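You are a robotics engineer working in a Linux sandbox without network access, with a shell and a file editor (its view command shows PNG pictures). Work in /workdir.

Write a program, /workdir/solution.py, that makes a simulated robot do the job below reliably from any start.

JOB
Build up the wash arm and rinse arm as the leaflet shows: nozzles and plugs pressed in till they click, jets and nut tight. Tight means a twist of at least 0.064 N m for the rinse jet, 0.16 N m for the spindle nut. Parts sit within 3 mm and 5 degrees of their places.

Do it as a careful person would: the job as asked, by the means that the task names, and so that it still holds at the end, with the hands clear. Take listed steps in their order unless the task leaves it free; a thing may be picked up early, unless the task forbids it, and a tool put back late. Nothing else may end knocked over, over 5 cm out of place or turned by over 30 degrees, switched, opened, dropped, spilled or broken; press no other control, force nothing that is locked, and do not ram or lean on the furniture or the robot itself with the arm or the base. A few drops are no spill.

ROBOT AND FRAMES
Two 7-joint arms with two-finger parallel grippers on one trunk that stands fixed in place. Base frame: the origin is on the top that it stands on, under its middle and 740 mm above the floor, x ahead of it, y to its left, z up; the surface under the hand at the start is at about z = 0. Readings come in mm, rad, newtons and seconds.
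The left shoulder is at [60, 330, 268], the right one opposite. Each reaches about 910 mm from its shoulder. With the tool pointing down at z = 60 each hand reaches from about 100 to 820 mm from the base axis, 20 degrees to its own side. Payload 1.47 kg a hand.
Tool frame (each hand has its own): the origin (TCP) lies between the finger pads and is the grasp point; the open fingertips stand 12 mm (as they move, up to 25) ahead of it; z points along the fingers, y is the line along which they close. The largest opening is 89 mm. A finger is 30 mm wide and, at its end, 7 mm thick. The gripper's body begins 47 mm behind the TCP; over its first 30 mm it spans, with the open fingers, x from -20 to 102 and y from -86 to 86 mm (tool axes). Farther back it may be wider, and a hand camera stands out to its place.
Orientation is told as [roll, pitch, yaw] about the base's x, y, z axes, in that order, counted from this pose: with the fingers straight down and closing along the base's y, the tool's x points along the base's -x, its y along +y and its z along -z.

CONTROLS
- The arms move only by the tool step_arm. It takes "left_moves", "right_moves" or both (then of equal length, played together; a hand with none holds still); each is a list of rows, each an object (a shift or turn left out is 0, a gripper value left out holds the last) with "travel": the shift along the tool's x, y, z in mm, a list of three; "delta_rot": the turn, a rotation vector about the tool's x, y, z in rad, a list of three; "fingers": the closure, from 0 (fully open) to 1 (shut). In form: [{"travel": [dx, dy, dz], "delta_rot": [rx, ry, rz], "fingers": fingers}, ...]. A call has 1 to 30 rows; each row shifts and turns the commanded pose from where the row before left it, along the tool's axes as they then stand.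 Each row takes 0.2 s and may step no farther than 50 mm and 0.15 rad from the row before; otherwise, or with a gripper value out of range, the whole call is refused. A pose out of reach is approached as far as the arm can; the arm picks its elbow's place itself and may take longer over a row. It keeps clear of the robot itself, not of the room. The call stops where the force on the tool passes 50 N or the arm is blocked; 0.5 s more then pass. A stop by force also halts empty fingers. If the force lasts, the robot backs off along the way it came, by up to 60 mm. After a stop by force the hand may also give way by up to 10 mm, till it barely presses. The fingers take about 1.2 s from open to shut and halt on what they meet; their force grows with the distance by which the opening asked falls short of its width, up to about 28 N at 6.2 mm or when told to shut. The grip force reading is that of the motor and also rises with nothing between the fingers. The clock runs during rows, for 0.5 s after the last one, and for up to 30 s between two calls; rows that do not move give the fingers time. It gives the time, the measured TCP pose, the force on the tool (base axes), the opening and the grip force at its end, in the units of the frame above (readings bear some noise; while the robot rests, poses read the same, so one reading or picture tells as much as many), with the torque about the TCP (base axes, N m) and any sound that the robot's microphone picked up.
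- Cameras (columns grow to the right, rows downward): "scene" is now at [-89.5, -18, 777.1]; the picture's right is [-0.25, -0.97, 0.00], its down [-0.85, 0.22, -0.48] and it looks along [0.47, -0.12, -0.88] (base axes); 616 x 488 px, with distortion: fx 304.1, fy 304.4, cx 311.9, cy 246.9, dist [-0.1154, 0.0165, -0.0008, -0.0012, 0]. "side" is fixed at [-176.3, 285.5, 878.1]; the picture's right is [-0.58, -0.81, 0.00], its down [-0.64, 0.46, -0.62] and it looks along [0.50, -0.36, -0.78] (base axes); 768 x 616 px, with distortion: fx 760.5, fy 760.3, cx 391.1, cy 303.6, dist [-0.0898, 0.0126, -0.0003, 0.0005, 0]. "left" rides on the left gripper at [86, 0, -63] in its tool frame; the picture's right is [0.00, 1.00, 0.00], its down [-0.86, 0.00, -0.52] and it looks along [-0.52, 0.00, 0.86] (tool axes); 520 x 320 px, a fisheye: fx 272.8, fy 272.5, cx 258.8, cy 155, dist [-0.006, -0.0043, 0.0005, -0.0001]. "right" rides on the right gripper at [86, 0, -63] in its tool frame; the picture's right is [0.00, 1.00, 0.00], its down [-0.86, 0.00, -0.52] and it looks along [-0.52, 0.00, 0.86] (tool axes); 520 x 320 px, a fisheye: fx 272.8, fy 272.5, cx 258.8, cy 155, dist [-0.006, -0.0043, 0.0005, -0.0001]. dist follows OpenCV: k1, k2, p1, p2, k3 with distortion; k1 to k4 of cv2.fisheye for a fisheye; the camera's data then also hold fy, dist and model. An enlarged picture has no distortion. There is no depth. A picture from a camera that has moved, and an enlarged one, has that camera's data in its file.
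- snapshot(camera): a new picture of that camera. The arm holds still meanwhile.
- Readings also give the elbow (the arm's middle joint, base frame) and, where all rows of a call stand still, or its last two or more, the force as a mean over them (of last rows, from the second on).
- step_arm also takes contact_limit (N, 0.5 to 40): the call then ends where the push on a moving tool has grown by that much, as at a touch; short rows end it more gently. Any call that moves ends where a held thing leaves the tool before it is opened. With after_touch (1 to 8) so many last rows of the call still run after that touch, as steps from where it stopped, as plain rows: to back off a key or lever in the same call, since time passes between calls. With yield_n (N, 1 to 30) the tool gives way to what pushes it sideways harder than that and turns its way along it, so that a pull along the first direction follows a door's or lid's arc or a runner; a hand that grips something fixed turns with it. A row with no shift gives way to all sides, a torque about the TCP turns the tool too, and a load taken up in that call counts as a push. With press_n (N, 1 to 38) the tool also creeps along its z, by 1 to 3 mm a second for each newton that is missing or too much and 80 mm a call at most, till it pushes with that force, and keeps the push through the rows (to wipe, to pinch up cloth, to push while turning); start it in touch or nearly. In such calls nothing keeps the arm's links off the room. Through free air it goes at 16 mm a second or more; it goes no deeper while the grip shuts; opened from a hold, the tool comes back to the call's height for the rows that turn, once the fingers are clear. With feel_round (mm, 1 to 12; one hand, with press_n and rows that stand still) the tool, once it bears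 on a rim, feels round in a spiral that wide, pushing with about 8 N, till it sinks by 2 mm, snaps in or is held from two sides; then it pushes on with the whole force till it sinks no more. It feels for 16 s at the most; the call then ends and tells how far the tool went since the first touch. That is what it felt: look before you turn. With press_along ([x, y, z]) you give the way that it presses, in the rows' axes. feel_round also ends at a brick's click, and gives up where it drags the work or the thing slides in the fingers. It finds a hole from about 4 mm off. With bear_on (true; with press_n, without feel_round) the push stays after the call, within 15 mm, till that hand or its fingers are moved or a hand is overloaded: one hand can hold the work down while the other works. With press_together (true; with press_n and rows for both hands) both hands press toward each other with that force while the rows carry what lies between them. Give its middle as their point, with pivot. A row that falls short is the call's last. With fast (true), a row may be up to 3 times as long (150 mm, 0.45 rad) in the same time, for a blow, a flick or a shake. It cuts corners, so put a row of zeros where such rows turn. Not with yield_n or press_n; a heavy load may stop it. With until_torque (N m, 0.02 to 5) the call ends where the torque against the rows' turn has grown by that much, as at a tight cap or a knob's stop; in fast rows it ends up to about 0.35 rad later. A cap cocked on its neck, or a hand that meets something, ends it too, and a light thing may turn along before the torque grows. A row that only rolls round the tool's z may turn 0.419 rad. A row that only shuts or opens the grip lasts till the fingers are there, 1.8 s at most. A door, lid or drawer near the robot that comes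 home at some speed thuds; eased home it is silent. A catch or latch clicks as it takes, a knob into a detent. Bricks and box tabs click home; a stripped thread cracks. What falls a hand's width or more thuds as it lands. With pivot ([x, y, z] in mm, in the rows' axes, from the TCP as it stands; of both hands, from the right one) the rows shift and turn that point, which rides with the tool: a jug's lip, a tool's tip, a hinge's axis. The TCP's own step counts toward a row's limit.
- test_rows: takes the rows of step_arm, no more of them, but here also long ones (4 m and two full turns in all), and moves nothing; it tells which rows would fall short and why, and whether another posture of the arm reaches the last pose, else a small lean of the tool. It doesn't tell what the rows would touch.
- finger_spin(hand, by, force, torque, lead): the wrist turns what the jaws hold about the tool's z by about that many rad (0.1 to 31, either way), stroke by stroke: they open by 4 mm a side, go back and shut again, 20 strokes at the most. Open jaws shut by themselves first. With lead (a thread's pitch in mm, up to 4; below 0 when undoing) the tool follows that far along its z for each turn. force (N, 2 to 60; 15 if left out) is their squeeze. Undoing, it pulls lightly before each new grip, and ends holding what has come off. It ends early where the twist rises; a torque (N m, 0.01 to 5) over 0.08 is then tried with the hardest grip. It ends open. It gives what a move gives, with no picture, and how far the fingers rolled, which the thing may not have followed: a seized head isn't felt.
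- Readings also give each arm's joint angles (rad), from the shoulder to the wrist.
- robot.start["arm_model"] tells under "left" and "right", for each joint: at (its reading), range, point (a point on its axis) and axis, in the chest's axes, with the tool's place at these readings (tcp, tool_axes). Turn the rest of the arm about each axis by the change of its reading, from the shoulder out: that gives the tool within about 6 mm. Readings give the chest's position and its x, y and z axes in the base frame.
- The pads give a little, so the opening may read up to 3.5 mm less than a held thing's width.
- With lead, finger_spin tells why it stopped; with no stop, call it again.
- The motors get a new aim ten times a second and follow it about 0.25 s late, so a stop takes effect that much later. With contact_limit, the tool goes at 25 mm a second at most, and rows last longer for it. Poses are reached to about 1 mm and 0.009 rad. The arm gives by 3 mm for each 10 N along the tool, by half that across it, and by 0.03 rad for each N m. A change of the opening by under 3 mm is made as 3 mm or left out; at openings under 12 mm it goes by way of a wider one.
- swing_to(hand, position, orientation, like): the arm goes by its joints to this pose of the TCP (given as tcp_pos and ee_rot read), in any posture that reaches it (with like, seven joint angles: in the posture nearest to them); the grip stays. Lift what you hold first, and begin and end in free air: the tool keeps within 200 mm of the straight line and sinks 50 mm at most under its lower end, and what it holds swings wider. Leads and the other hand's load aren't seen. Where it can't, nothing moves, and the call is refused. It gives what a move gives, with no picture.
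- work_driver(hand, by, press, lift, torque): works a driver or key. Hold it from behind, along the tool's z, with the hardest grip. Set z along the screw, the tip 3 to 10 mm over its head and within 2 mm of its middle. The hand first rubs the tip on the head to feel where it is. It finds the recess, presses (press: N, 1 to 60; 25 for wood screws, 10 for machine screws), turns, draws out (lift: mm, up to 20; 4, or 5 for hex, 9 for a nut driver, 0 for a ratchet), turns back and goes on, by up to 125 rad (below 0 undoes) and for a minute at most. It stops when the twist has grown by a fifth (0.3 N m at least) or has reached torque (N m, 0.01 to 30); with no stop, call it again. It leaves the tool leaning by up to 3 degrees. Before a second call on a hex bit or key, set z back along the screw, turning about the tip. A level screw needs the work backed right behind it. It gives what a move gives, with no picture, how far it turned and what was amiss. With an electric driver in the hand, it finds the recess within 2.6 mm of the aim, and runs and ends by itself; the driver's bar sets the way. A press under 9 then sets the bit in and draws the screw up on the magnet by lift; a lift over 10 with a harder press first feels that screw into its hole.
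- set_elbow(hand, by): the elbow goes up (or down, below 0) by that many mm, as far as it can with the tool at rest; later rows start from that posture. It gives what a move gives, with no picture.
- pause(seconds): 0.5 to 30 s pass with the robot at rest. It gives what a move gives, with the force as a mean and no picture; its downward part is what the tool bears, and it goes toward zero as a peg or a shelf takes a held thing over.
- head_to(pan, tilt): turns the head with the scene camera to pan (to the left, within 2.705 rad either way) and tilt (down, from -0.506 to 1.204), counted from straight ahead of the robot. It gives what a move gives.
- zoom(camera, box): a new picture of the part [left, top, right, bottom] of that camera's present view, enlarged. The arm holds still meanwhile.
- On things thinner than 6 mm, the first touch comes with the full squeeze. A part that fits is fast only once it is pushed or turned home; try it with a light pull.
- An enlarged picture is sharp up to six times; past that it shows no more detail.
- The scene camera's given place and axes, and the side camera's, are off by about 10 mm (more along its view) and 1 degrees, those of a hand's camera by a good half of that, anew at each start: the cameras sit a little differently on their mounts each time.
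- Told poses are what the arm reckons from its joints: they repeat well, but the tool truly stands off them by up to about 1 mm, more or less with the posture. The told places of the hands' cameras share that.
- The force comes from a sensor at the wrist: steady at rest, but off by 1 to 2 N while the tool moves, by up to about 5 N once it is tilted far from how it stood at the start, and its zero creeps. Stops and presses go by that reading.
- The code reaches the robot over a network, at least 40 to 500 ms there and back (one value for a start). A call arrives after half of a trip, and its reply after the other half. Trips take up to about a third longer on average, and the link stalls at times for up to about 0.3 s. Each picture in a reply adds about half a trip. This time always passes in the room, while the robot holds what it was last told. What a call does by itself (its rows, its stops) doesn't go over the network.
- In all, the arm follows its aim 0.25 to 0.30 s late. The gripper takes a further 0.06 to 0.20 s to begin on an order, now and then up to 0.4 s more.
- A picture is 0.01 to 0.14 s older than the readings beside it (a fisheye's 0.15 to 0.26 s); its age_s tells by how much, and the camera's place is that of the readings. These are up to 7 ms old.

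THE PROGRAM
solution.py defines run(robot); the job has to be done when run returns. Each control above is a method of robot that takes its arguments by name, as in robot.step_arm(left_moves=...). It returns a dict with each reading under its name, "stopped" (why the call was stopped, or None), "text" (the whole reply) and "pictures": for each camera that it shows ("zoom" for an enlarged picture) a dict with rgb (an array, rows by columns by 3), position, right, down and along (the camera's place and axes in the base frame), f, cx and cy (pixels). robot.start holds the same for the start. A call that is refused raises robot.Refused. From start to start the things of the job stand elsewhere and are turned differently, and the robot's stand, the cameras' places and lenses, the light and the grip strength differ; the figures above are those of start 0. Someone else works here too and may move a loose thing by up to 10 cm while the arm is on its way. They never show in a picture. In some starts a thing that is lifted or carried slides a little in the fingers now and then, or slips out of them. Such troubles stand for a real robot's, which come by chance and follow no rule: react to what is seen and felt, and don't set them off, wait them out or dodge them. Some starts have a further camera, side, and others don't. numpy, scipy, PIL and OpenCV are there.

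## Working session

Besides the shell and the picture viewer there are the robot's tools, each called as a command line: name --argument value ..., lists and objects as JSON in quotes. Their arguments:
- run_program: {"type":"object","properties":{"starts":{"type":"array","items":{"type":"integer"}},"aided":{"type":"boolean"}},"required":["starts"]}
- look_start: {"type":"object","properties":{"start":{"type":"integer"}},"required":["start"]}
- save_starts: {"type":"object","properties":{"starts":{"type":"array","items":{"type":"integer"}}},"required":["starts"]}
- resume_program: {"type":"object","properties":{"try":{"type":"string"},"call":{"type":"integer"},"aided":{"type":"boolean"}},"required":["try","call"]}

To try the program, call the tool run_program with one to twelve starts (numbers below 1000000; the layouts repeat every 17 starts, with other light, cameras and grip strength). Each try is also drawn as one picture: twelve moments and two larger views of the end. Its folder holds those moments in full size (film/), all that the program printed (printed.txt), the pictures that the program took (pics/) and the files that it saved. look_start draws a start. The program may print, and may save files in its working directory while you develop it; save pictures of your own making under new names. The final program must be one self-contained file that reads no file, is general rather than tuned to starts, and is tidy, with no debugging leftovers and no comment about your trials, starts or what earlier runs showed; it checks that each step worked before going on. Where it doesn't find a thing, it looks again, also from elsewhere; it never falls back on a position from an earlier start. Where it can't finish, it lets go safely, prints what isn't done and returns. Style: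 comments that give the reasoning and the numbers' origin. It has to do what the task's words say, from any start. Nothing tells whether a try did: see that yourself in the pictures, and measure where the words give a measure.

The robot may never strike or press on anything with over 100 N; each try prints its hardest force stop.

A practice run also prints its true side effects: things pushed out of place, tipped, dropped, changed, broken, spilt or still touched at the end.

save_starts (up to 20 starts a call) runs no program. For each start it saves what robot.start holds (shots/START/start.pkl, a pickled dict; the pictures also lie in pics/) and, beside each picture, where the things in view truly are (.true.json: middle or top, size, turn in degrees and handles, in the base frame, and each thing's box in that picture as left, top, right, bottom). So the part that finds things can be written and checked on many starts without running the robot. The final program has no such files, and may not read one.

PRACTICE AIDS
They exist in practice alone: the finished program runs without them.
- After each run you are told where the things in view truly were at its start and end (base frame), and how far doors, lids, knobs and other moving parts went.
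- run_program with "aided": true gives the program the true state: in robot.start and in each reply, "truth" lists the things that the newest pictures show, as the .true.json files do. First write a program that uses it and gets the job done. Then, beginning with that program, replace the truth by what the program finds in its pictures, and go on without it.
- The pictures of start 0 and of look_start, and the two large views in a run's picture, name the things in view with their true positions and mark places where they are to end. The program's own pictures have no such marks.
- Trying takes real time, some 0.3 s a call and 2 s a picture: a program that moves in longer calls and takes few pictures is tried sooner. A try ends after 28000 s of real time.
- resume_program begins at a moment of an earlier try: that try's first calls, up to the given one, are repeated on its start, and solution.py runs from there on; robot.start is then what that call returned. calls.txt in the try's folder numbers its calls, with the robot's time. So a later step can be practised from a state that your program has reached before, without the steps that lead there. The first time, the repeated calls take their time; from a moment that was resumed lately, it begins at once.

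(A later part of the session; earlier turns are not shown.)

run_program --starts '[2,6,7,8,10,15]' --aided true

```text
start 2: the program ran to its end; ended at 477 s after 292 calls; force stops 0; side effects: none; picture: runs/053_start2/film.png
truly, at the start (base frame, mm): arm manifold middle [320.0, -50.0, 77.0], turned -90.0 degrees; seal ring middle [278.0, 71.0, 12.0], turned -80.0 degrees; thrust washer middle [355.0, 75.0, 12.0], turned 90.0 degrees; wash arm middle [445.0, 50.0, 29.0], turned -90.0 degrees; bearing bush middle [265.0, -175.0, 24.0], turned 90.0 degrees; spacer sleeve middle [207.0, 82.0, 16.0], turned -113.0 degrees; rinse arm middle [190.0, -130.0, 25.0], turned -90.0 degrees; top washer middle [396.0, -314.0, 12.0], turned -26.0 degrees; wash nozzle middle [155.0, 121.0, 19.0], turned 90.0 degrees; wash nozzle middle [272.0, 288.0, 19.0], turned 75.0 degrees; wash nozzle middle [191.0, 173.0, 19.0], turned -10.0 degrees; wash nozzle middle [118.0, 175.0, 10.0], turned -138.0 degrees; wash nozzle middle [310.0, 301.0, 11.0], turned -4.0 degrees; wash nozzle middle [210.0, 322.0, 11.0], turned -18.0 degrees; end plug middle [372.0, 318.0, 13.0], turned 57.0 degrees; end plug middle [214.0, 270.0, 21.0], turned 55.0 degrees
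truly, at the end (base frame, mm): arm manifold middle [320.0, -50.0, 77.0], turned -90.0 degrees; seal ring middle [278.0, 71.0, 12.0], turned -80.0 degrees; thrust washer middle [355.0, 75.0, 12.0], turned 90.0 degrees; wash arm middle [445.0, 50.0, 29.0], turned -90.0 degrees; bearing bush middle [265.0, -175.0, 24.0], turned 90.0 degrees; spacer sleeve middle [207.0, 82.0, 16.0], turned -113.0 degrees; rinse arm middle [190.0, -130.0, 25.0], turned -90.0 degrees; top washer middle [396.0, -314.0, 12.0], turned -26.0 degrees; wash nozzle middle [155.0, 121.0, 19.0], turned 90.0 degrees; wash nozzle middle [272.0, 288.0, 19.0], turned 75.0 degrees; wash nozzle middle [191.0, 173.0, 19.0], turned -10.0 degrees; wash nozzle middle [118.0, 175.0, 10.0], turned -138.0 degrees; wash nozzle middle [310.0, 301.0, 11.0], turned -4.0 degrees; wash nozzle middle [479.0, 345.0, 10.0], turned 60.0 degrees; end plug middle [372.0, 318.0, 13.0], turned 57.0 degrees; end plug middle [214.0, 270.0, 21.0], turned 55.0 degrees
WALL OK 5
WALL OK 3

start 6: the program ran to its end; ended at 503 s after 275 calls; force stops 0; side effects: none; picture: runs/053_start6/film.png
truly, at the start (base frame, mm): arm manifold middle [370.0, -50.0, 77.0], turned -90.0 degrees; seal ring middle [252.0, 78.0, 12.0], turned 17.0 degrees; thrust washer middle [334.0, 74.0, 12.0], turned 177.0 degrees; wash arm middle [495.0, 50.0, 29.0], turned -90.0 degrees; bearing bush middle [177.0, 3.0, 16.0], turned 30.0 degrees; spacer sleeve middle [384.0, -156.0, 16.0], turned 9.0 degrees; rinse arm middle [240.0, -130.0, 25.0], turned -90.0 degrees; top washer middle [258.0, -349.0, 12.0], turned 79.0 degrees; wash nozzle middle [264.0, 243.0, 18.0], turned -24.0 degrees; wash nozzle middle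 [241.0, 140.0, 18.0], turned -67.0 degrees; wash nozzle middle [274.0, 302.0, 11.0], turned -141.0 degrees; wash nozzle middle [189.0, 112.0, 11.0], turned 142.0 degrees; wash nozzle middle [337.0, 290.0, 18.0], turned -141.0 degrees; wash nozzle middle [202.0, 161.0, 18.0], turned -93.0 degrees; end plug middle [260.0, 184.0, 21.0], turned -100.0 degrees; end plug middle [438.0, 339.0, 13.0], turned 136.0 degrees
truly, at the end (base frame, mm): arm manifold middle [370.0, -50.0, 77.0], turned -90.0 degrees; seal ring middle [252.0, 78.0, 12.0], turned 17.0 degrees; thrust washer middle [334.0, 74.0, 12.0], turned 177.0 degrees; wash arm middle [495.0, 50.0, 29.0], turned -90.0 degrees; bearing bush middle [177.0, 3.0, 16.0], turned 30.0 degrees; spacer sleeve middle [384.0, -156.0, 16.0], turned 9.0 degrees; rinse arm middle [240.0, -130.0, 25.0], turned -90.0 degrees; top washer middle [258.0, -349.0, 12.0], turned 79.0 degrees; wash nozzle middle [265.0, 243.0, 18.0], turned -24.0 degrees; wash nozzle middle [241.0, 140.0, 18.0], turned -67.0 degrees; wash nozzle middle [501.0, 398.0, 10.0], turned -121.0 degrees; wash nozzle middle [189.0, 112.0, 11.0], turned 142.0 degrees; wash nozzle middle [337.0, 290.0, 18.0], turned -141.0 degrees; wash nozzle middle [202.0, 161.0, 18.0], turned -93.0 degrees; end plug middle [260.0, 184.0, 21.0], turned -100.0 degrees; end plug middle [438.0, 339.0, 13.0], turned 136.0 degrees
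WALL OK 5
WALL OK 3

start 7: the program ran to its end; ended at 831 s after 427 calls; force stops 0; side effects: none; picture: runs/053_start7/film.png
truly, at the start (base frame, mm): arm manifold middle [320.0, 0.0, 77.0], turned -90.0 degrees; seal ring middle [196.0, 135.0, 12.0], turned 34.0 degrees; thrust washer middle [328.0, 113.0, 12.0], turned -4.0 degrees; wash arm middle [445.0, 100.0, 29.0], turned -90.0 degrees; bearing bush middle [247.0, -131.0, 24.0], turned 173.0 degrees; spacer sleeve middle [340.0, -125.0, 16.0], turned 90.0 degrees; rinse arm middle [190.0, -80.0, 25.0], turned -90.0 degrees; top washer middle [407.0, -316.0, 12.0], turned 105.0 degrees; wash nozzle middle [198.0, 325.0, 19.0], turned -39.0 degrees; wash nozzle middle [169.0, 251.0, 19.0], turned -24.0 degrees; wash nozzle middle [373.0, 247.0, 23.0], turned 52.0 degrees; wash nozzle middle [269.0, 152.0, 19.0], turned -2.0 degrees; wash nozzle middle [225.0, 212.0, 19.0], turned 94.0 degrees; wash nozzle middle [312.0, 387.0, 11.0], turned -168.0 degrees; end plug middle [289.0, 346.0, 14.0], turned -176.0 degrees; end plug middle [355.0, 360.0, 12.0], turned 4.0 degrees
truly, at the end (base frame, mm): arm manifold middle [320.0, 0.0, 77.0], turned -90.0 degrees; seal ring middle [196.0, 135.0, 12.0], turned 34.0 degrees; thrust washer middle [328.0, 113.0, 12.0], turned -4.0 degrees; wash arm middle [445.0, 100.0, 29.0], turned -90.0 degrees; bearing bush middle [247.0, -131.0, 24.0], turned 173.0 degrees; spacer sleeve middle [340.0, -125.0, 16.0], turned 90.0 degrees; rinse arm middle [190.0, -80.0, 25.0], turned -90.0 degrees; top washer middle [407.0, -316.0, 12.0], turned 105.0 degrees; wash nozzle middle [179.0, 315.0, 21.0], turned 17.0 degrees; wash nozzle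 middle [173.0, 249.0, 19.0], turned -24.0 degrees; wash nozzle middle [373.0, 247.0, 23.0], turned 52.0 degrees; wash nozzle middle [274.0, 152.0, 19.0], turned -3.0 degrees; wash nozzle middle [225.0, 217.0, 19.0], turned 92.0 degrees; wash nozzle middle [294.0, 591.0, 9.0], turned 113.0 degrees; end plug middle [289.0, 346.0, 14.0], turned -175.0 degrees; end plug middle [355.0, 360.0, 12.0], turned 4.0 degrees
WALL out of steps
WALL OK 4

start 8: the program ran to its end; ended at 352 s after 223 calls; force stops 0; side effects: none; picture: runs/053_start8/film.png
truly, at the start (base frame, mm): arm manifold middle [370.0, 0.0, 77.0], turned -90.0 degrees; seal ring middle [315.0, 125.0, 12.0], turned 90.0 degrees; thrust washer middle [405.0, 125.0, 12.0], turned 90.0 degrees; wash arm middle [495.0, 100.0, 29.0], turned -90.0 degrees; bearing bush middle [442.0, -145.0, 24.0], turned 123.0 degrees; spacer sleeve middle [390.0, -125.0, 16.0], turned 90.0 degrees; rinse arm middle [226.0, 6.0, 24.0], turned 86.0 degrees; top washer middle [351.0, -182.0, 12.0], turned 163.0 degrees; wash nozzle middle [267.0, 384.0, 11.0], turned -148.0 degrees; wash nozzle middle [366.0, 392.0, 11.0], turned -123.0 degrees; wash nozzle middle [324.0, 336.0, 18.0], turned 40.0 degrees; wash nozzle middle [274.0, 232.0, 19.0], turned 25.0 degrees; wash nozzle middle [419.0, 365.0, 11.0], turned -56.0 degrees; wash nozzle middle [221.0, 196.0, 19.0], turned -1.0 degrees; end plug middle [251.0, 288.0, 21.0], turned -167.0 degrees; end plug middle [420.0, 248.0, 23.0], turned 90.0 degrees
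truly, at the end (base frame, mm): arm manifold middle [370.0, 0.0, 77.0], turned -90.0 degrees; seal ring middle [315.0, 125.0, 12.0], turned 90.0 degrees; thrust washer middle [405.0, 125.0, 12.0], turned 90.0 degrees; wash arm middle [495.0, 100.0, 29.0], turned -90.0 degrees; bearing bush middle [442.0, -145.0, 24.0], turned 123.0 degrees; spacer sleeve middle [390.0, -125.0, 16.0], turned 90.0 degrees; rinse arm middle [226.0, 6.0, 24.0], turned 86.0 degrees; top washer middle [351.0, -182.0, 12.0], turned 163.0 degrees; wash nozzle middle [347.0, 534.0, 11.0], turned -133.0 degrees; wash nozzle middle [291.0, -120.0, 21.0], turned 151.0 degrees; wash nozzle middle [324.0, 336.0, 18.0], turned 40.0 degrees; wash nozzle middle [274.0, 232.0, 19.0], turned 25.0 degrees; wash nozzle middle [419.0, 365.0, 11.0], turned -56.0 degrees; wash nozzle middle [221.0, 196.0, 19.0], turned -1.0 degrees; end plug middle [251.0, 288.0, 21.0], turned -167.0 degrees; end plug middle [420.0, 248.0, 23.0], turned 90.0 degrees
WALL OK 2
WALL OK 1

start 10: the program ran to its end; ended at 408 s after 218 calls; force stops 0; side effects: none; picture: runs/053_start10/film.png
truly, at the start (base frame, mm): arm manifold middle [320.0, 50.0, 77.0], turned -90.0 degrees; seal ring middle [265.0, 175.0, 12.0], turned 90.0 degrees; thrust washer middle [337.0, 164.0, 12.0], turned 140.0 degrees; wash arm middle [445.0, 150.0, 29.0], turned -90.0 degrees; bearing bush middle [265.0, -75.0, 24.0], turned 90.0 degrees; spacer sleeve middle [324.0, -69.0, 16.0], turned 0.0 degrees; rinse arm middle [167.0, 15.0, 25.0], turned -84.0 degrees; top washer middle [286.0, -346.0, 4.0], turned -95.0 degrees; wash nozzle middle [175.0, 204.0, 19.0], turned -141.0 degrees; wash nozzle middle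 [171.0, 290.0, 19.0], turned 150.0 degrees; wash nozzle middle [217.0, 323.0, 19.0], turned -178.0 degrees; wash nozzle middle [321.0, 414.0, 11.0], turned -91.0 degrees; wash nozzle middle [200.0, 361.0, 19.0], turned 157.0 degrees; wash nozzle middle [315.0, 246.0, 23.0], turned 90.0 degrees; end plug middle [266.0, 444.0, 13.0], turned 83.0 degrees; end plug middle [368.0, 418.0, 13.0], turned -2.0 degrees
truly, at the end (base frame, mm): arm manifold middle [320.0, 50.0, 77.0], turned -90.0 degrees; seal ring middle [265.0, 175.0, 12.0], turned 90.0 degrees; thrust washer middle [337.0, 164.0, 12.0], turned 140.0 degrees; wash arm middle [445.0, 150.0, 29.0], turned -90.0 degrees; bearing bush middle [265.0, -75.0, 24.0], turned 90.0 degrees; spacer sleeve middle [324.0, -69.0, 16.0], turned 0.0 degrees; rinse arm middle [167.0, 15.0, 25.0], turned -84.0 degrees; top washer middle [286.0, -346.0, 4.0], turned -95.0 degrees; wash nozzle middle [175.0, 204.0, 19.0], turned -168.0 degrees; wash nozzle middle [171.0, 290.0, 19.0], turned 171.0 degrees; wash nozzle middle [217.0, 323.0, 19.0], turned -178.0 degrees; wash nozzle middle [484.0, 511.0, 11.0], turned -90.0 degrees; wash nozzle middle [200.0, 361.0, 19.0], turned 167.0 degrees; wash nozzle middle [315.0, 246.0, 23.0], turned 90.0 degrees; end plug middle [266.0, 444.0, 13.0], turned 83.0 degrees; end plug middle [368.0, 418.0, 13.0], turned -2.0 degrees
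setup Dropped('stopped in row 3 (left hand): the held thing left the tool; the commanded pose is now the measured one')
WALL OK 5

start 15: the program ran to its end; ended at 517 s after 316 calls; force stops 0; side effects: none; picture: runs/053_start15/film.png
truly, at the start (base frame, mm): arm manifold middle [370.0, 0.0, 77.0], turned -90.0 degrees; seal ring middle [315.0, 125.0, 12.0], turned 90.0 degrees; thrust washer middle [405.0, 125.0, 12.0], turned 90.0 degrees; wash arm middle [495.0, 100.0, 29.0], turned -90.0 degrees; bearing bush middle [315.0, -125.0, 24.0], turned 90.0 degrees; spacer sleeve middle [390.0, -125.0, 16.0], turned 90.0 degrees; rinse arm middle [240.0, -80.0, 25.0], turned -90.0 degrees; top washer middle [454.0, -345.0, 10.0], turned -88.0 degrees; wash nozzle middle [259.0, 330.0, 19.0], turned 0.0 degrees; wash nozzle middle [224.0, 310.0, 19.0], turned 42.0 degrees; wash nozzle middle [210.0, 263.0, 19.0], turned -81.0 degrees; wash nozzle middle [343.0, 369.0, 11.0], turned 170.0 degrees; wash nozzle middle [365.0, 248.0, 23.0], turned 90.0 degrees; wash nozzle middle [375.0, 379.0, 10.0], turned -26.0 degrees; end plug middle [241.0, 215.0, 21.0], turned 111.0 degrees; end plug middle [300.0, 355.0, 13.0], turned -149.0 degrees
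truly, at the end (base frame, mm): arm manifold middle [370.0, 0.0, 77.0], turned -90.0 degrees; seal ring middle [315.0, 125.0, 12.0], turned 90.0 degrees; thrust washer middle [405.0, 125.0, 12.0], turned 90.0 degrees; wash arm middle [495.0, 100.0, 29.0], turned -90.0 degrees; bearing bush middle [315.0, -125.0, 24.0], turned 90.0 degrees; spacer sleeve middle [390.0, -125.0, 16.0], turned 90.0 degrees; rinse arm middle [240.0, -80.0, 25.0], turned -90.0 degrees; top washer middle [454.0, -345.0, 10.0], turned -88.0 degrees; wash nozzle middle [259.0, 330.0, 19.0], turned 0.0 degrees; wash nozzle middle [224.0, 310.0, 19.0], turned 42.0 degrees; wash nozzle middle [210.0, 263.0, 19.0], turned -81.0 degrees; wash nozzle middle [343.0, 369.0, 11.0], turned 170.0 degrees; wash nozzle middle [365.0, 248.0, 23.0], turned 90.0 degrees; wash nozzle middle [488.0, 449.0, 10.0], turned 60.0 degrees; end plug middle [241.0, 215.0, 21.0], turned 111.0 degrees; end plug middle [300.0, 355.0, 13.0], turned -149.0 degrees
WALL OK 5
WALL OK 5
```

```bash
cd /workdir; for s in 2 6 15 10; do echo == $s; grep "NOW\|LAID\|WALL\|TROUBLE\|dragged" runs/053_start$s/trace.txt | grep -v "? gap" | tr -s ' ' | cut -c1-120; done; echo == 7; grep -v "survey\|refit\|REFUSED\|lower\|? gap" runs/053_start7/trace.txt | tr -s ' ' | cut -c1-170 | sed -n 8,70p
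```

```text
== 2
[125] LAID nozzle[398.3 503.1 10.2] t90 a129 s0.93 gap 36.7 skew 51
[134] dragged None [ 1.88 -0.85 2.34] to [396.6 506.8 33.3] 0.0 [ 2.31 -2.47 5.29]
[149] NOW nozzle[374.8 533.3 10.3] t93 a129 s0.94 gap 6.6 skew 51
[162] dragged None [ 3.77 -0.94 4.07] to [370.8 503.8 34.9] 0.0 [ 2.63 -2.2 9.34]
[179] NOW nozzle[356.6 530.5 10.4] t90 a105 s0.90 gap 9.6 skew 75
[208] NOW nozzle[345.3 399.8 10.2] t90 a-180 s0.95 gap 141.4 skew -0
[208] WALL OK 5
[242] LAID nozzle[674. 309.7 10.4] t90 a40 s0.95 gap 35.8 skew 50
[250] dragged None [ 0.37 -0.98 2.1 ] to [678.3 312.2 33.2] 0.0 [-1.62 -2.01 4.69]
[259] NOW nozzle[700.7 336. 10.5] t90 a38 s0.96 gap 9.0 skew 52
[292] NOW nozzle[481.9 343.6 10.3] t90 a-29 s0.98 gap 227.7 skew 61
[292] WALL OK 3
== 6
[107] LAID nozzle[723.5 360.8 8.1] t91 a49 s0.99 gap 36.0 skew 41
[119] dragged None [ 0.01 -0.22 1.39] to [733.5 372.5 32.2] 0.0 [-1.67 -1.25 2.62]
[131] NOW nozzle[753.4 393.8 10.3] t90 a48 s0.72 gap 6.2 skew 42
[143] dragged None [0.81 0.67 1.95] to [725.6 402.7 33. ] 0.0 [-0.56 -0.68 3.72]
[160] NOW nozzle[753.2 413.3 9.1] t91 a17 s0.92 gap 6.4 skew 73
[185] NOW nozzle[530.4 399.4 10.3] t90 a150 s0.92 gap 225.3 skew -60
[185] WALL OK 5
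[221] LAID nozzle[475.7 503.4 10.5] t90 a131 s0.78 gap 36.5 skew 49
[231] dragged None [ 1.8 -0.64 1.84] to [473.4 508.2 33.1] 0.0 [ 1.66 -2.68 4.68]
[243] NOW nozzle[451.3 531.6 11.3] t93 a129 s0.83 gap 8.3 skew 51
[275] NOW nozzle[498.7 401. 10.6] t90 a150 s0.94 gap 138.8 skew 31
[275] WALL OK 3
== 15
[117] LAID nozzle[728.5 399.1 10.5] t90 a49 s0.95 gap 31.7 skew 41
[127] dragged None [-0.65 0.21 0.17] to [738. 419.3 31.4] 0.0 [-0.39 -0.43 0.03]
[139] NOW nozzle[754.6 433.8 10.4] t90 a48 s0.81 gap 5.6 skew 42
[153] dragged None [0.21 0.06 2.45] to [725.2 442.2 33.6] 0.0 [-0.51 -0.76 3.54]
[170] NOW nozzle[752.9 458.7 11.4] t91 a13 s0.94 gap 7.5 skew 77
[202] NOW nozzle[527.5 446.3 10.5] t90 a150 s0.96 gap 228.9 skew -60
[202] WALL OK 5
[242] LAID nozzle[523.7 552. 10.5] t90 a130 s0.95 gap 37.4 skew 50
[250] dragged None [0.5 0.33 2.23] to [519.9 557.6 33.5] 0.0 [ 2.04 -2.14 3.91]
[262] NOW nozzle[498.8 581.8 10.4] t90 a131 s0.83 gap 7.7 skew 49
[275] dragged None [2.09 0.05 4.51] to [492.9 554.7 35.7] 0.0 [ 0.86 -1.25 7.88]
[291] NOW nozzle[478.8 577.8 10.5] t90 a103 s0.81 gap 11.9 skew 77
[316] NOW nozzle[486. 450.1 10.4] t90 a149 s0.96 gap 139.2 skew 31
[316] WALL OK 5
== 10
 H.relocate(*plan); S.measure(part); part = mine(place); say('LAID', state(part))
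[137] LAID nozzle[671.5 494.2 10.4] t90 a41 s0.95 gap 39.1 skew 49
[148] dragged None [ 0.5 -0.43 2.42] to [679.8 501.6 33.6] 0.0 [-1.83 -1.76 5.26]
[157] NOW nozzle[705.6 518.8 11.4] t90 a42 s0.94 gap 5.1 skew 48
[169] dragged None [-0.28 0.56 2.61] to [674.9 527.6 34.8] 0.0 [-0.5 0.41 4.32]
[189] NOW nozzle[702.7 536.5 10.5] t90 a14 s0.93 gap 8.2 skew 76
[218] NOW nozzle[481.3 511.6 10.4] t90 a180 s0.96 gap 225.2 skew -90
[218] WALL OK 5
== 7
[88] grip 20.3 20.8 28.0 [-0.07 0.06 -0.13]
[90] put down at [351.2 553.61 10.36]
[93] in hand [-0.63 0.14 -0.78] [ 0. -0.67 0. ] 0.89 w 20.3 pic 30
[114] inspect [351.2 553.61 10.36] [nozzle[352.7 552.9 10.3] t90 a-49 s0.95]
[114] LAID nozzle[352.7 552.9 10.3] t90 a-49 s0.95 gap 34.4 skew -50
[114] take left nozzle[352.7 552.9 10.3] t90 a-49 s0.95 lean 30.0 (30, 0, 0) spot [-23.18 0. 37.34] 0 0.98
[121] touched False False 0.31 [ 0.01 -0.35 0.31]
[122] grip 0.0 0 21.2 [-0.2 0.03 -0.27]
[123] dragged None [ 1.06 -0.35 1.54] to [347.5 560.1 32.6] 0.0 [ 1.15 -1.27 2.88]
[134] inspect [322.63 589.84 10.29] [nozzle[328.1 589.4 8.6] t74 a-31 s0.95]
[134] NOW nozzle[328.1 589.4 8.6] t74 a-31 s0.95 gap 0.3 skew -29
[134] blocker of nozzle[328.1 589.4 8.6] t74 a-31 s0.95 : None
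[134] take left nozzle[328.1 589.4 8.6] t74 a-31 s0.95 lean 30.0 (30, 0, 0) spot [-5.89 26.84 28.33] 0 2.12
[147] touched True True -1.64 [ 0.05 0.3 -1.44]
[148] grip 0.0 0 22.3 [-0.28 0.08 -0.23]
[149] dragged None [-0.65 -0.42 -0.93] to [316.3 570.3 29.3] 0.0 [-0.1 0.04 -0.34]
[168] inspect [297.55 588.34 10.35] [nozzle[299.5 589.9 8.4] t81 a-18 s0.92]
[168] NOW nozzle[299.5 589.9 8.4] t81 a-18 s0.92 gap -0.0 skew -18
[168] take left nozzle[299.5 589.9 8.4] t81 a-18 s0.92 lean 26.0 (0, -90, 28.5) spot [-3.5 -0. 26. ] 40.5 3.75
[178] TROUBLE Trouble('the fingers met something beside the wash nozzle') None
[199] inspect [297.53 588.37 10.35] [nozzle[299.6 589.8 9. ] t81 a-18 s0.92]
[199] NOW nozzle[299.6 589.8 9. ] t81 a-18 s0.92 gap 0.1 skew -18
[199] take left nozzle[299.6 589.8 9. ] t81 a-18 s0.92 lean 59.0 (0, 90, 28.5) spot [-5.5 -0. 25.5] 40.5 4.17
[205] touched True True -1.05 [-0.23 0.34 -1.05]
[207] grip 19.6 28.5 28.7 [-0.57 -3.26 4.23]
[207] TROUBLE Trouble("the fingers didn't shut on the wash nozzle") None
[227] inspect [294.79 588.29 10.34] [nozzle[296.8 589.8 8.5] t79 a-22 s0.94]
[227] NOW nozzle[296.8 589.8 8.5] t79 a-22 s0.94 gap -0.1 skew -22
[227] blocker of nozzle[296.8 589.8 8.5] t79 a-22 s0.94 : None
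[227] take left nozzle[296.8 589.8 8.5] t79 a-22 s0.94 lean 30.0 (30, 0, 0) spot [-1.2 26.81 37.48] 0 2.8
[239] touched False False 0.05 [ 0.32 -0.32 0.05]
[240] grip 0.0 0 18.3 [-0.46 0.07 -0.18]
[241] dragged None [-0.48 -0.56 0.67] to [285.1 570.5 41. ] 0.0 [-0.02 -0.05 0.03]
[260] inspect [294.8 588.32 10.35] [nozzle[296.6 589.6 8.7] t79 a-22 s0.95]
[260] NOW nozzle[296.6 589.6 8.7] t79 a-22 s0.95 gap 0.2 skew -22
[260] blocker of nozzle[296.6 589.6 8.7] t79 a-22 s0.95 : None
[260] take left nozzle[296.6 589.6 8.7] t79 a-22 s0.95 lean 30.0 (30, 0, 0) spot [-1.01 26.81 37.37] 0 2.79
[272] touched False False -0.15 [ 0.03 0.39 -0.35]
[273] grip 0.0 0 22.5 [-0.57 -0.08 -0.3 ]
[274] dragged None [-0.47 0.05 0.06] to [285.3 570.6 40.6] 0.0 [0.14 0.18 0.05]
[293] inspect [294.78 588.27 10.35] [nozzle[296.9 589.5 8.7] t79 a-22 s0.94]
[303] inspect [198.27 326.57 18.4 ] [nozzle[199.7 327.2 18.5] t90 a52 s0.95]
[303] take left nozzle[199.7 327.2 18.5] t90 a52 s0.95 lean 30.0 (30, -90, 20.8) spot [ 7. -0. 18.5] 32.8 2.35
[317] touched True True -1.13 [ 0.49 0.23 -1.13]
[319] grip 20.3 20.8 27.7 [-0.12 0.6 1.47]
[321] put down at [673.08 472.32 10.4 ]
[330] in hand [-0.48 -0.09 -0.44] [-0. 0.51 -0.01] 0.43 w 20.3 pic 84
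[330] slid? [ 0.44 -0.35 6.59] [-0.01 -1.97 -0.02] 0.85
[344] inspect [673.08 472.32 10.4 ] [nozzle[671. 471.2 10.3] t90 a-140 s0.93]
[344] LAID nozzle[671. 471.2 10.3] t90 a-140 s0.93 gap 35.7 skew -50
[344] take left nozzle[671. 471.2 10.3] t90 a-140 s0.93 lean 30.0 (30, 0, 0) spot [-23.18 0. 37.34] 0 0.89
[352] touched False False 0.97 [-0.34 -0.03 0.17]
[353] grip 0.0 0 21.6 [-0.59 0.28 -0.18]
[354] dragged None [-0.51 -0.47 0.4 ] to [679.2 477.9 31.5] 0.0 [-0.82 -0.66 2.13]
[366] inspect [708.75 503. 10.34] [nozzle[704.5 500.1 11.5] t59 a-137 s0.93]
[366] NOW nozzle[704.5 500.1 11.5] t59 a-137 s0.93 gap 3.6 skew -39
[366] blocker of nozzle[704.5 500.1 11.5] t59 a-137 s0.93 : None
[366] take left nozzle[704.5 500.1 11.5] t59 a-137 s0.93 lean 30.0 (30, 0, 0) spot [-3.28 26.81 24.18] 0 1.58
[376] touched False False 0.78 [-0.35 0.35 0.78]
[377] grip 0.0 0 23.1 [-0.8 0.44 -0.32]
[378] dragged stopped in row 10 (left hand): the force on the tool changed by as much as was asked; the commanded pose now lies on the row's line, as far along as the too
[396] inspect [704.46 531.25 11.53] [nozzle[706.2 521. 11.3] t60 a-158 s0.93]
[396] NOW nozzle[706.2 521. 11.3] t60 a-158 s0.93 gap 0.1 skew -53
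```

```bash
cd /workdir; ls; wc -l src/*.py; cat dev/final.sh; grep -n "def shoves" -A75 src/70_grasps.py
```

```text
dev
pics
runs
shots
solution.py
src
start0
    10 src/00_head.py
   203 src/10_geometry.py
   146 src/20_arm.py
    18 src/30_bench.py
   219 src/35_parts.py
   354 src/40_motion.py
   372 src/50_vision.py
   184 src/60_looking.py
   263 src/65_scene.py
   437 src/70_grasps.py
   360 src/75_handling.py
   357 src/80_job.py
     4 src/90_main.py
  2927 total
#!/bin/bash
# the tidy program: src without the #DEV lines
cd /workdir && python3 - <<'P'
import glob,re,ast
s=''.join(l for f in sorted(glob.glob('src/*.py')) for l in open(f) if '#DEV' not in l)
s=re.sub(r'\n{4,}','\n\n\n',s)
s=re.sub(r'\n+(# -{20,})',r'\n\n\n\1',s).rstrip('\n')+'\n'
ast.parse(s); open('solution.py','w').write(s)
P
353:    def shoves(self, part, strokes, above=0.0):
354-        """Poses of the shut fingers from which they push a part along: just behind it, at least 4 mm below its top,
355-        and above some share of its height. An arm is given more room, as its roll isn't well known.
356-        Beside a wall, the fingers may have to push a little off its middle."""
357-        (low, high), body, behind = part.heights(), np.concatenate(part.bodies()), 8 if part.kind in ARMS else 3
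358-        heights, middle = np.arange(low + 2 + above * (high - low), high - 4, 2), part.pose(part.kind.bulk * UP)
359-        wall = self.scene.wall_by(part)
360-        for stroke, pitch, spin, z in product(strokes, (0, -30, 30, -50), (90, 270, 0, 180), heights):
361-            ahead, axes = unit(level(stroke)), aim(np.degrees(heading(stroke)) + spin, pitch)
362-            skin = hand_skin(0) @ axes.T
363-            ends = skin[skin[:, 2] < skin[:, 2].min() + high - z]
364-            back = (ends - ends.mean(0)) @ ahead, (middle - body) @ ahead
365-            tool = Pose(level(middle - ends.mean(0)) - (back[0].max() + back[1].max() + behind) * ahead + (z - skin[:, 2].min()) * UP, axes)
366-            cost = 0.01 * abs(pitch) + 0.05 * (z - low)
367-            if wall:
368-                aside = np.clip(6 - wall.distance(tool.p + skin).min(), 0, 20)
369-                tool, cost = tool + aside * level(wall.outward(middle)), cost + 0.05 * aside
370-            grasp = Grasp(part, part.pose.inverse() * tool, Way(part.kind, Band(0, 0, 0, 0), pitch), 0, cost)
371-            yield grasp.dragging([tool + (stroke + behind * ahead) * k / 5 for k in range(1, 6)])
372-
373-    def to_open(self, part):
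374-        """A grasp that helps a part out of a place in which it can't be picked up, or None.
375-        An arm on its side is pushed over by the top of its hub."""
376-        solids, tall = self.scene.obstacles(part), self.scene.tall(part)
377-        if part.kind in ARMS:
378-            options = [self.shoves(part, [-45 * level(part.pose.z)] if 70 < part.tilt() < 110 else [], 0.65), self.pulls(part)]
379-        else:
380-            options = [self.shoves(part, self.strokes(part))]
381-        for grasps in options:
382-            grasps = list(islice((g for g in grasps if all(g.has_room(pose, solids, tall) for pose in g.course()[1:])), 120))
383-            for hand in self.scene.hands_for(part.pose.p):
384-                if grasp := next(self.reachable(hand, iter(grasps)), None):
385-                    return grasp
386-        return None
387-
388-    def layings(self, grasp, spots):
389-        """For an arm that hangs by one end: the goals that it can be laid in, each with the tool's poses. It is tipped
390-        past the plumb line and set on its foot; then the hand draws it along while it comes down, so that the foot
391-        never has to be pushed. The hand ends leaning by 30 degrees, as upright pads would pry the tapering bar out."""
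392-        part, side, length = grasp.part, np.sign(grasp.way.middle[0]), grasp.part.kind.radius + abs(grasp.way.middle[0])
393-        solids, tall, barriers = self.scene.obstacles(part), self.scene.tall(part), self.barriers(part)
394-        space = self.rig.space(grasp.hand, np.r_[hand_balls(grasp.width), grasp.load()], alone=True)
395-        for (place, yaw), about in product(spots, (0, np.pi)):
396-            goal = rest_on(part.kind, about_z(yaw + about), place, place[2])
397-            foot, way = goal([-side * part.kind.radius, 0, 0]), side * goal.x
398-            short, tipped = (goal.R @ about_y(side * np.radians(lean - 90)) @ grasp.hold.R for lean in (-10, 25))
399-            righting = turn_of(shortest_turn(tipped[:, 2], -UP - np.tan(np.pi / 6) * way))
400-            steps = [(short, 0, 70), (tipped, 0, 70)] + [(turn(k * righting) @ tipped, 1.5 * k, 0) for k in np.linspace(0, 1, 9)]
401-            poses = [Pose(foot + length * ((1.1 * np.sin(angle) - 0.1) * way + np.cos(angle) * UP) + rise * UP, axes)
402-                     * Pose(-grasp.hold.local(grasp.way.middle)) for axes, angle, rise in steps]
403-            if (apart(foot - np.arange(0, 150, 10)[:, None] * way + 30 * UP, barriers, 30)
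404-                    and all(grasp.has_room(pose, solids, tall) for pose in poses) and self.posture_cost(space, poses) < np.inf):
405-                yield goal, poses
406-
407-    def to_turn_over(self, part):
408-        """For an arm that lies on its back: a grasp near one end, a goal and the poses that lay it there; or None.
409-        The 40 mm beyond the pads can swing through under the palm. The wash arm tapers, and so it turns about the
410-        pads' corners; it stays between them only if these are at the middle of its sides."""
411-        ways = [BarWay(part, side * (part.kind.radius - 40), pitch, 8 * (part.kind is WASH_ARM))
412-                for side in (1, -1) for pitch in (0, -30, 30, -50)]
413-        hoists = [hold.dragging([hold.tool() + (2 * part.kind.radius + 30) * UP]) for hold in self.grasps(part, ways)]
414-        spots = [*islice(self.spots(part, part.pose.p), 4),
415-                 *((part.pose.p + shift - part.kind.top * UP, heading(part.pose.x)) for shift in [0, *self.strokes(part)])]
416-        for hand in self.scene.hands_for(part.pose.p):
417-            for grasp in islice(self.reachable(hand, iter(hoists)), 4):
418-                for goal, poses in self.layings(grasp.hoisted(), spots):
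419-                    return grasp, goal, poses
420-        return None
421-
422-    def on_bar(self, hand, bar, reach, axes):
423-        """The best grasp with which a fitted arm can be swung into line with some axes, or None. It is `reach` along
424-        the arm from the spindle, with the pads 14 mm down its sides."""
425-        kind = bar.kind
426-        band = kind.band_at(reach, 7)
427-        solids, tall = self.scene.obstacles(bar), self.scene.tall(bar, *bar.carried)
428-        grasps = []
```

```bash
cd /workdir; grep -n "def dislodge" -A60 src/80_job.py; grep -n "def fetch" -A90 src/80_job.py
```

```text
147:    def dislodge(self, part):
148-        """Turns a fallen arm over, or drags a part into the open. That may push others along, so the bench is looked over again."""
149-        if not part.close:
150-            return False
151-        if part.kind in ARMS and part.tilt() > 150 and (plan := self.planner.to_turn_over(part)):
152-            self.hands.turn_over(*plan)
153-        elif grasp := self.planner.to_open(part):
154-            self.hands.drag(grasp)
155-        else:
156-            return False
157-        self.scene.survey()
158-        return True
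159-
160-    def fetch(self, seat):
161-        """A grasp with which a part can go on the seat. Parts are sought, measured, stood up and moved as that needs."""
162-        ways, search = self.planner.ways_to(seat), self.scene.search(seat.kind)
163-        for _ in range(20):
164-            candidates = self.candidates(seat.kind, seat)
165-            for part in candidates:
166-                def useful(moved):
167-                    return self.planner.can_take(moved, ways, seat.hands(self.scene.hands_for(moved.pose.p)), part)
168-
169-                if part.close and (grasp := self.planner.to_seat(part, seat)):
170-                    return grasp
171-                if self.improve(part, (part.pose.p + seat.pose().p) / 2, useful):
172-                    break
173-            else:
174-                if candidates and not self.rig.leeway:
175-                    self.rig.leeway = 9.0
176-                elif self.planner.failed:
177-                    self.planner.failed.clear()
178-                elif not (any(map(self.uncover, candidates)) or any(map(self.dislodge, candidates)) or next(search, False)):
179-                    break
180-        raise Trouble(f"no {seat.kind.name} is to be had")
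181-
182-    def clear_under(self, zone):
183-        """Moves the parts that an arm would hang over."""
184-        stuck = []
185-        for _ in range(30):
186-            under = [part for part in self.scene.loose if part.kind in SMALL_KINDS and part not in stuck
187-                     and (np.abs(self.scene.manifold.pose.local(part.pose.p)[:2]) < zone - 4).all()]
188-            if not under:
189-                return
190-            if not self.improve(under[0], under[0].pose.p):
191-                stuck.append(under[0])
192-
193-    def hold_base(self, seat, grasp):
194-        """The other hand takes hold of the spray arm. Meanwhile the part waits low where it was picked up; if that
195-        is in the way, above and beyond its seat; and else high up."""
196-        rig, hand = self.rig, grasp.hand
197-
198-        def go_ahead():
199-            for goal in self.planner.placings(grasp, seat.goals())[:1]:
200-                hover = rig.space(hand).above(goal * grasp.hold)
201-                rig.go(hand, hover + seat.base.pose.x * np.sign(seat.reach) * 80, hover, *grasp.at(goal))
202-
203-        for make_room in (lambda: None, go_ahead, lambda: rig.park(hand)):
204-            try:
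205-                make_room()
206-                return self.hands.steady(OTHER[hand], seat.base, seat.hold_at, self.scene.home(seat.bar))
207-            except NoWay:
160:    def fetch(self, seat):
161-        """A grasp with which a part can go on the seat. Parts are sought, measured, stood up and moved as that needs."""
162-        ways, search = self.planner.ways_to(seat), self.scene.search(seat.kind)
163-        for _ in range(20):
164-            candidates = self.candidates(seat.kind, seat)
165-            for part in candidates:
166-                def useful(moved):
167-                    return self.planner.can_take(moved, ways, seat.hands(self.scene.hands_for(moved.pose.p)), part)
168-
169-                if part.close and (grasp := self.planner.to_seat(part, seat)):
170-                    return grasp
171-                if self.improve(part, (part.pose.p + seat.pose().p) / 2, useful):
172-                    break
173-            else:
174-                if candidates and not self.rig.leeway:
175-                    self.rig.leeway = 9.0
176-                elif self.planner.failed:
177-                    self.planner.failed.clear()
178-                elif not (any(map(self.uncover, candidates)) or any(map(self.dislodge, candidates)) or next(search, False)):
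179-                    break
180-        raise Trouble(f"no {seat.kind.name} is to be had")
181-
182-    def clear_under(self, zone):
183-        """Moves the parts that an arm would hang over."""
184-        stuck = []
185-        for _ in range(30):
186-            under = [part for part in self.scene.loose if part.kind in SMALL_KINDS and part not in stuck
187-                     and (np.abs(self.scene.manifold.pose.local(part.pose.p)[:2]) < zone - 4).all()]
188-            if not under:
189-                return
190-            if not self.improve(under[0], under[0].pose.p):
191-                stuck.append(under[0])
192-
193-    def hold_base(self, seat, grasp):
194-        """The other hand takes hold of the spray arm. Meanwhile the part waits low where it was picked up; if that
195-        is in the way, above and beyond its seat; and else high up."""
196-        rig, hand = self.rig, grasp.hand
197-
198-        def go_ahead():
199-            for goal in self.planner.placings(grasp, seat.goals())[:1]:
200-                hover = rig.space(hand).above(goal * grasp.hold)
201-                rig.go(hand, hover + seat.base.pose.x * np.sign(seat.reach) * 80, hover, *grasp.at(goal))
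202-
203-        for make_room in (lambda: None, go_ahead, lambda: rig.park(hand)):
204-            try:
205-                make_room()
206-                return self.hands.steady(OTHER[hand], seat.base, seat.hold_at, self.scene.home(seat.bar))
207-            except NoWay:
208-                if self.hands.grip[OTHER[hand]]:
209-                    break
210-        raise NoWay(f"the {OTHER[hand]} hand can't hold the {seat.bar.name}")
211-
212-    def bring(self, seat):
213-        """Brings a part over its seat. Gives the grasp and the part's goal."""
214-        rig, scene, hands = self.rig, self.scene, self.hands
215-        if seat.kind in ARMS:
216-            self.clear_under(WASH_ZONE if seat.kind is WASH_ARM else RINSE_ZONE)
217-        grasp = self.fetch(seat)
218-        hands.pick(grasp)
219-        if seat.bar:
220-            self.hold_base(seat, grasp)
221-        goals = self.planner.placings(grasp, seat.goals(), alone=False)
222-        if not goals:
223-            raise NoWay(f"the {grasp.hand} hand doesn't reach the seat")
224-        # The seat is measured again by the hand that will fit the part, as the two arms' reckonings differ.
225-        # A spray arm would hide the manifold from straight above.
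226-        goal, base = goals[0], seat.base
227-        aside = 45 * goal.y * np.sign(goal.y @ (SHOULDER[grasp.hand] - goal.p)) * (seat.kind in ARMS)
228-        picture = hands.carry(grasp, goal, aside)
229-        # A jet is heavy enough to tip the rinse arm within its bore's play, which lifts the other end by up to 4 mm.
230-        firmness = stiffness([1.2, 1.2, 0.01], [0.001, 0.02, 0.01], base.pose.R) if seat.kind is JET else upright(1.5, 0.01)
231-        pose, share = scene.refit([picture], base, firmness, held=[hands.held(grasp)])
232-        if share > 0.45:    # the manifold is known by touch, and little of it shows here, so this finding counts half
233-            goal = pose * base.pose.inverse() * goal if seat.bar else goal + (pose.p - base.pose.p) / 2
234-        elif 0 < share < 0.3 and not seat.bar:
235-            raise Trouble("the manifold isn't where it was")
236-        return grasp, goal
237-
238-    def take_in_place(self, seat):
239-        """Takes hold of a part that lies on its seat without being home. Gives the grasp and the part's goal."""
240-        grasp = self.planner.to_seat(seat.part, seat)
241-        if not grasp:
242-            raise NoWay(f"neither hand can take the {seat.kind.name} where it is")
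243-        if seat.bar:
244-            self.rig.park(grasp.hand)
245-            self.hands.steady(OTHER[grasp.hand], seat.base, seat.hold_at, self.scene.home(seat.bar))
246-        else:
247-            self.rig.park(OTHER[grasp.hand])
248-        self.hands.take(grasp)
249-        pose, home = seat.part.pose, seat.pose()
250-        place = [*pose.p[:2], home.p[2]] if seat.fastens else home.p
```

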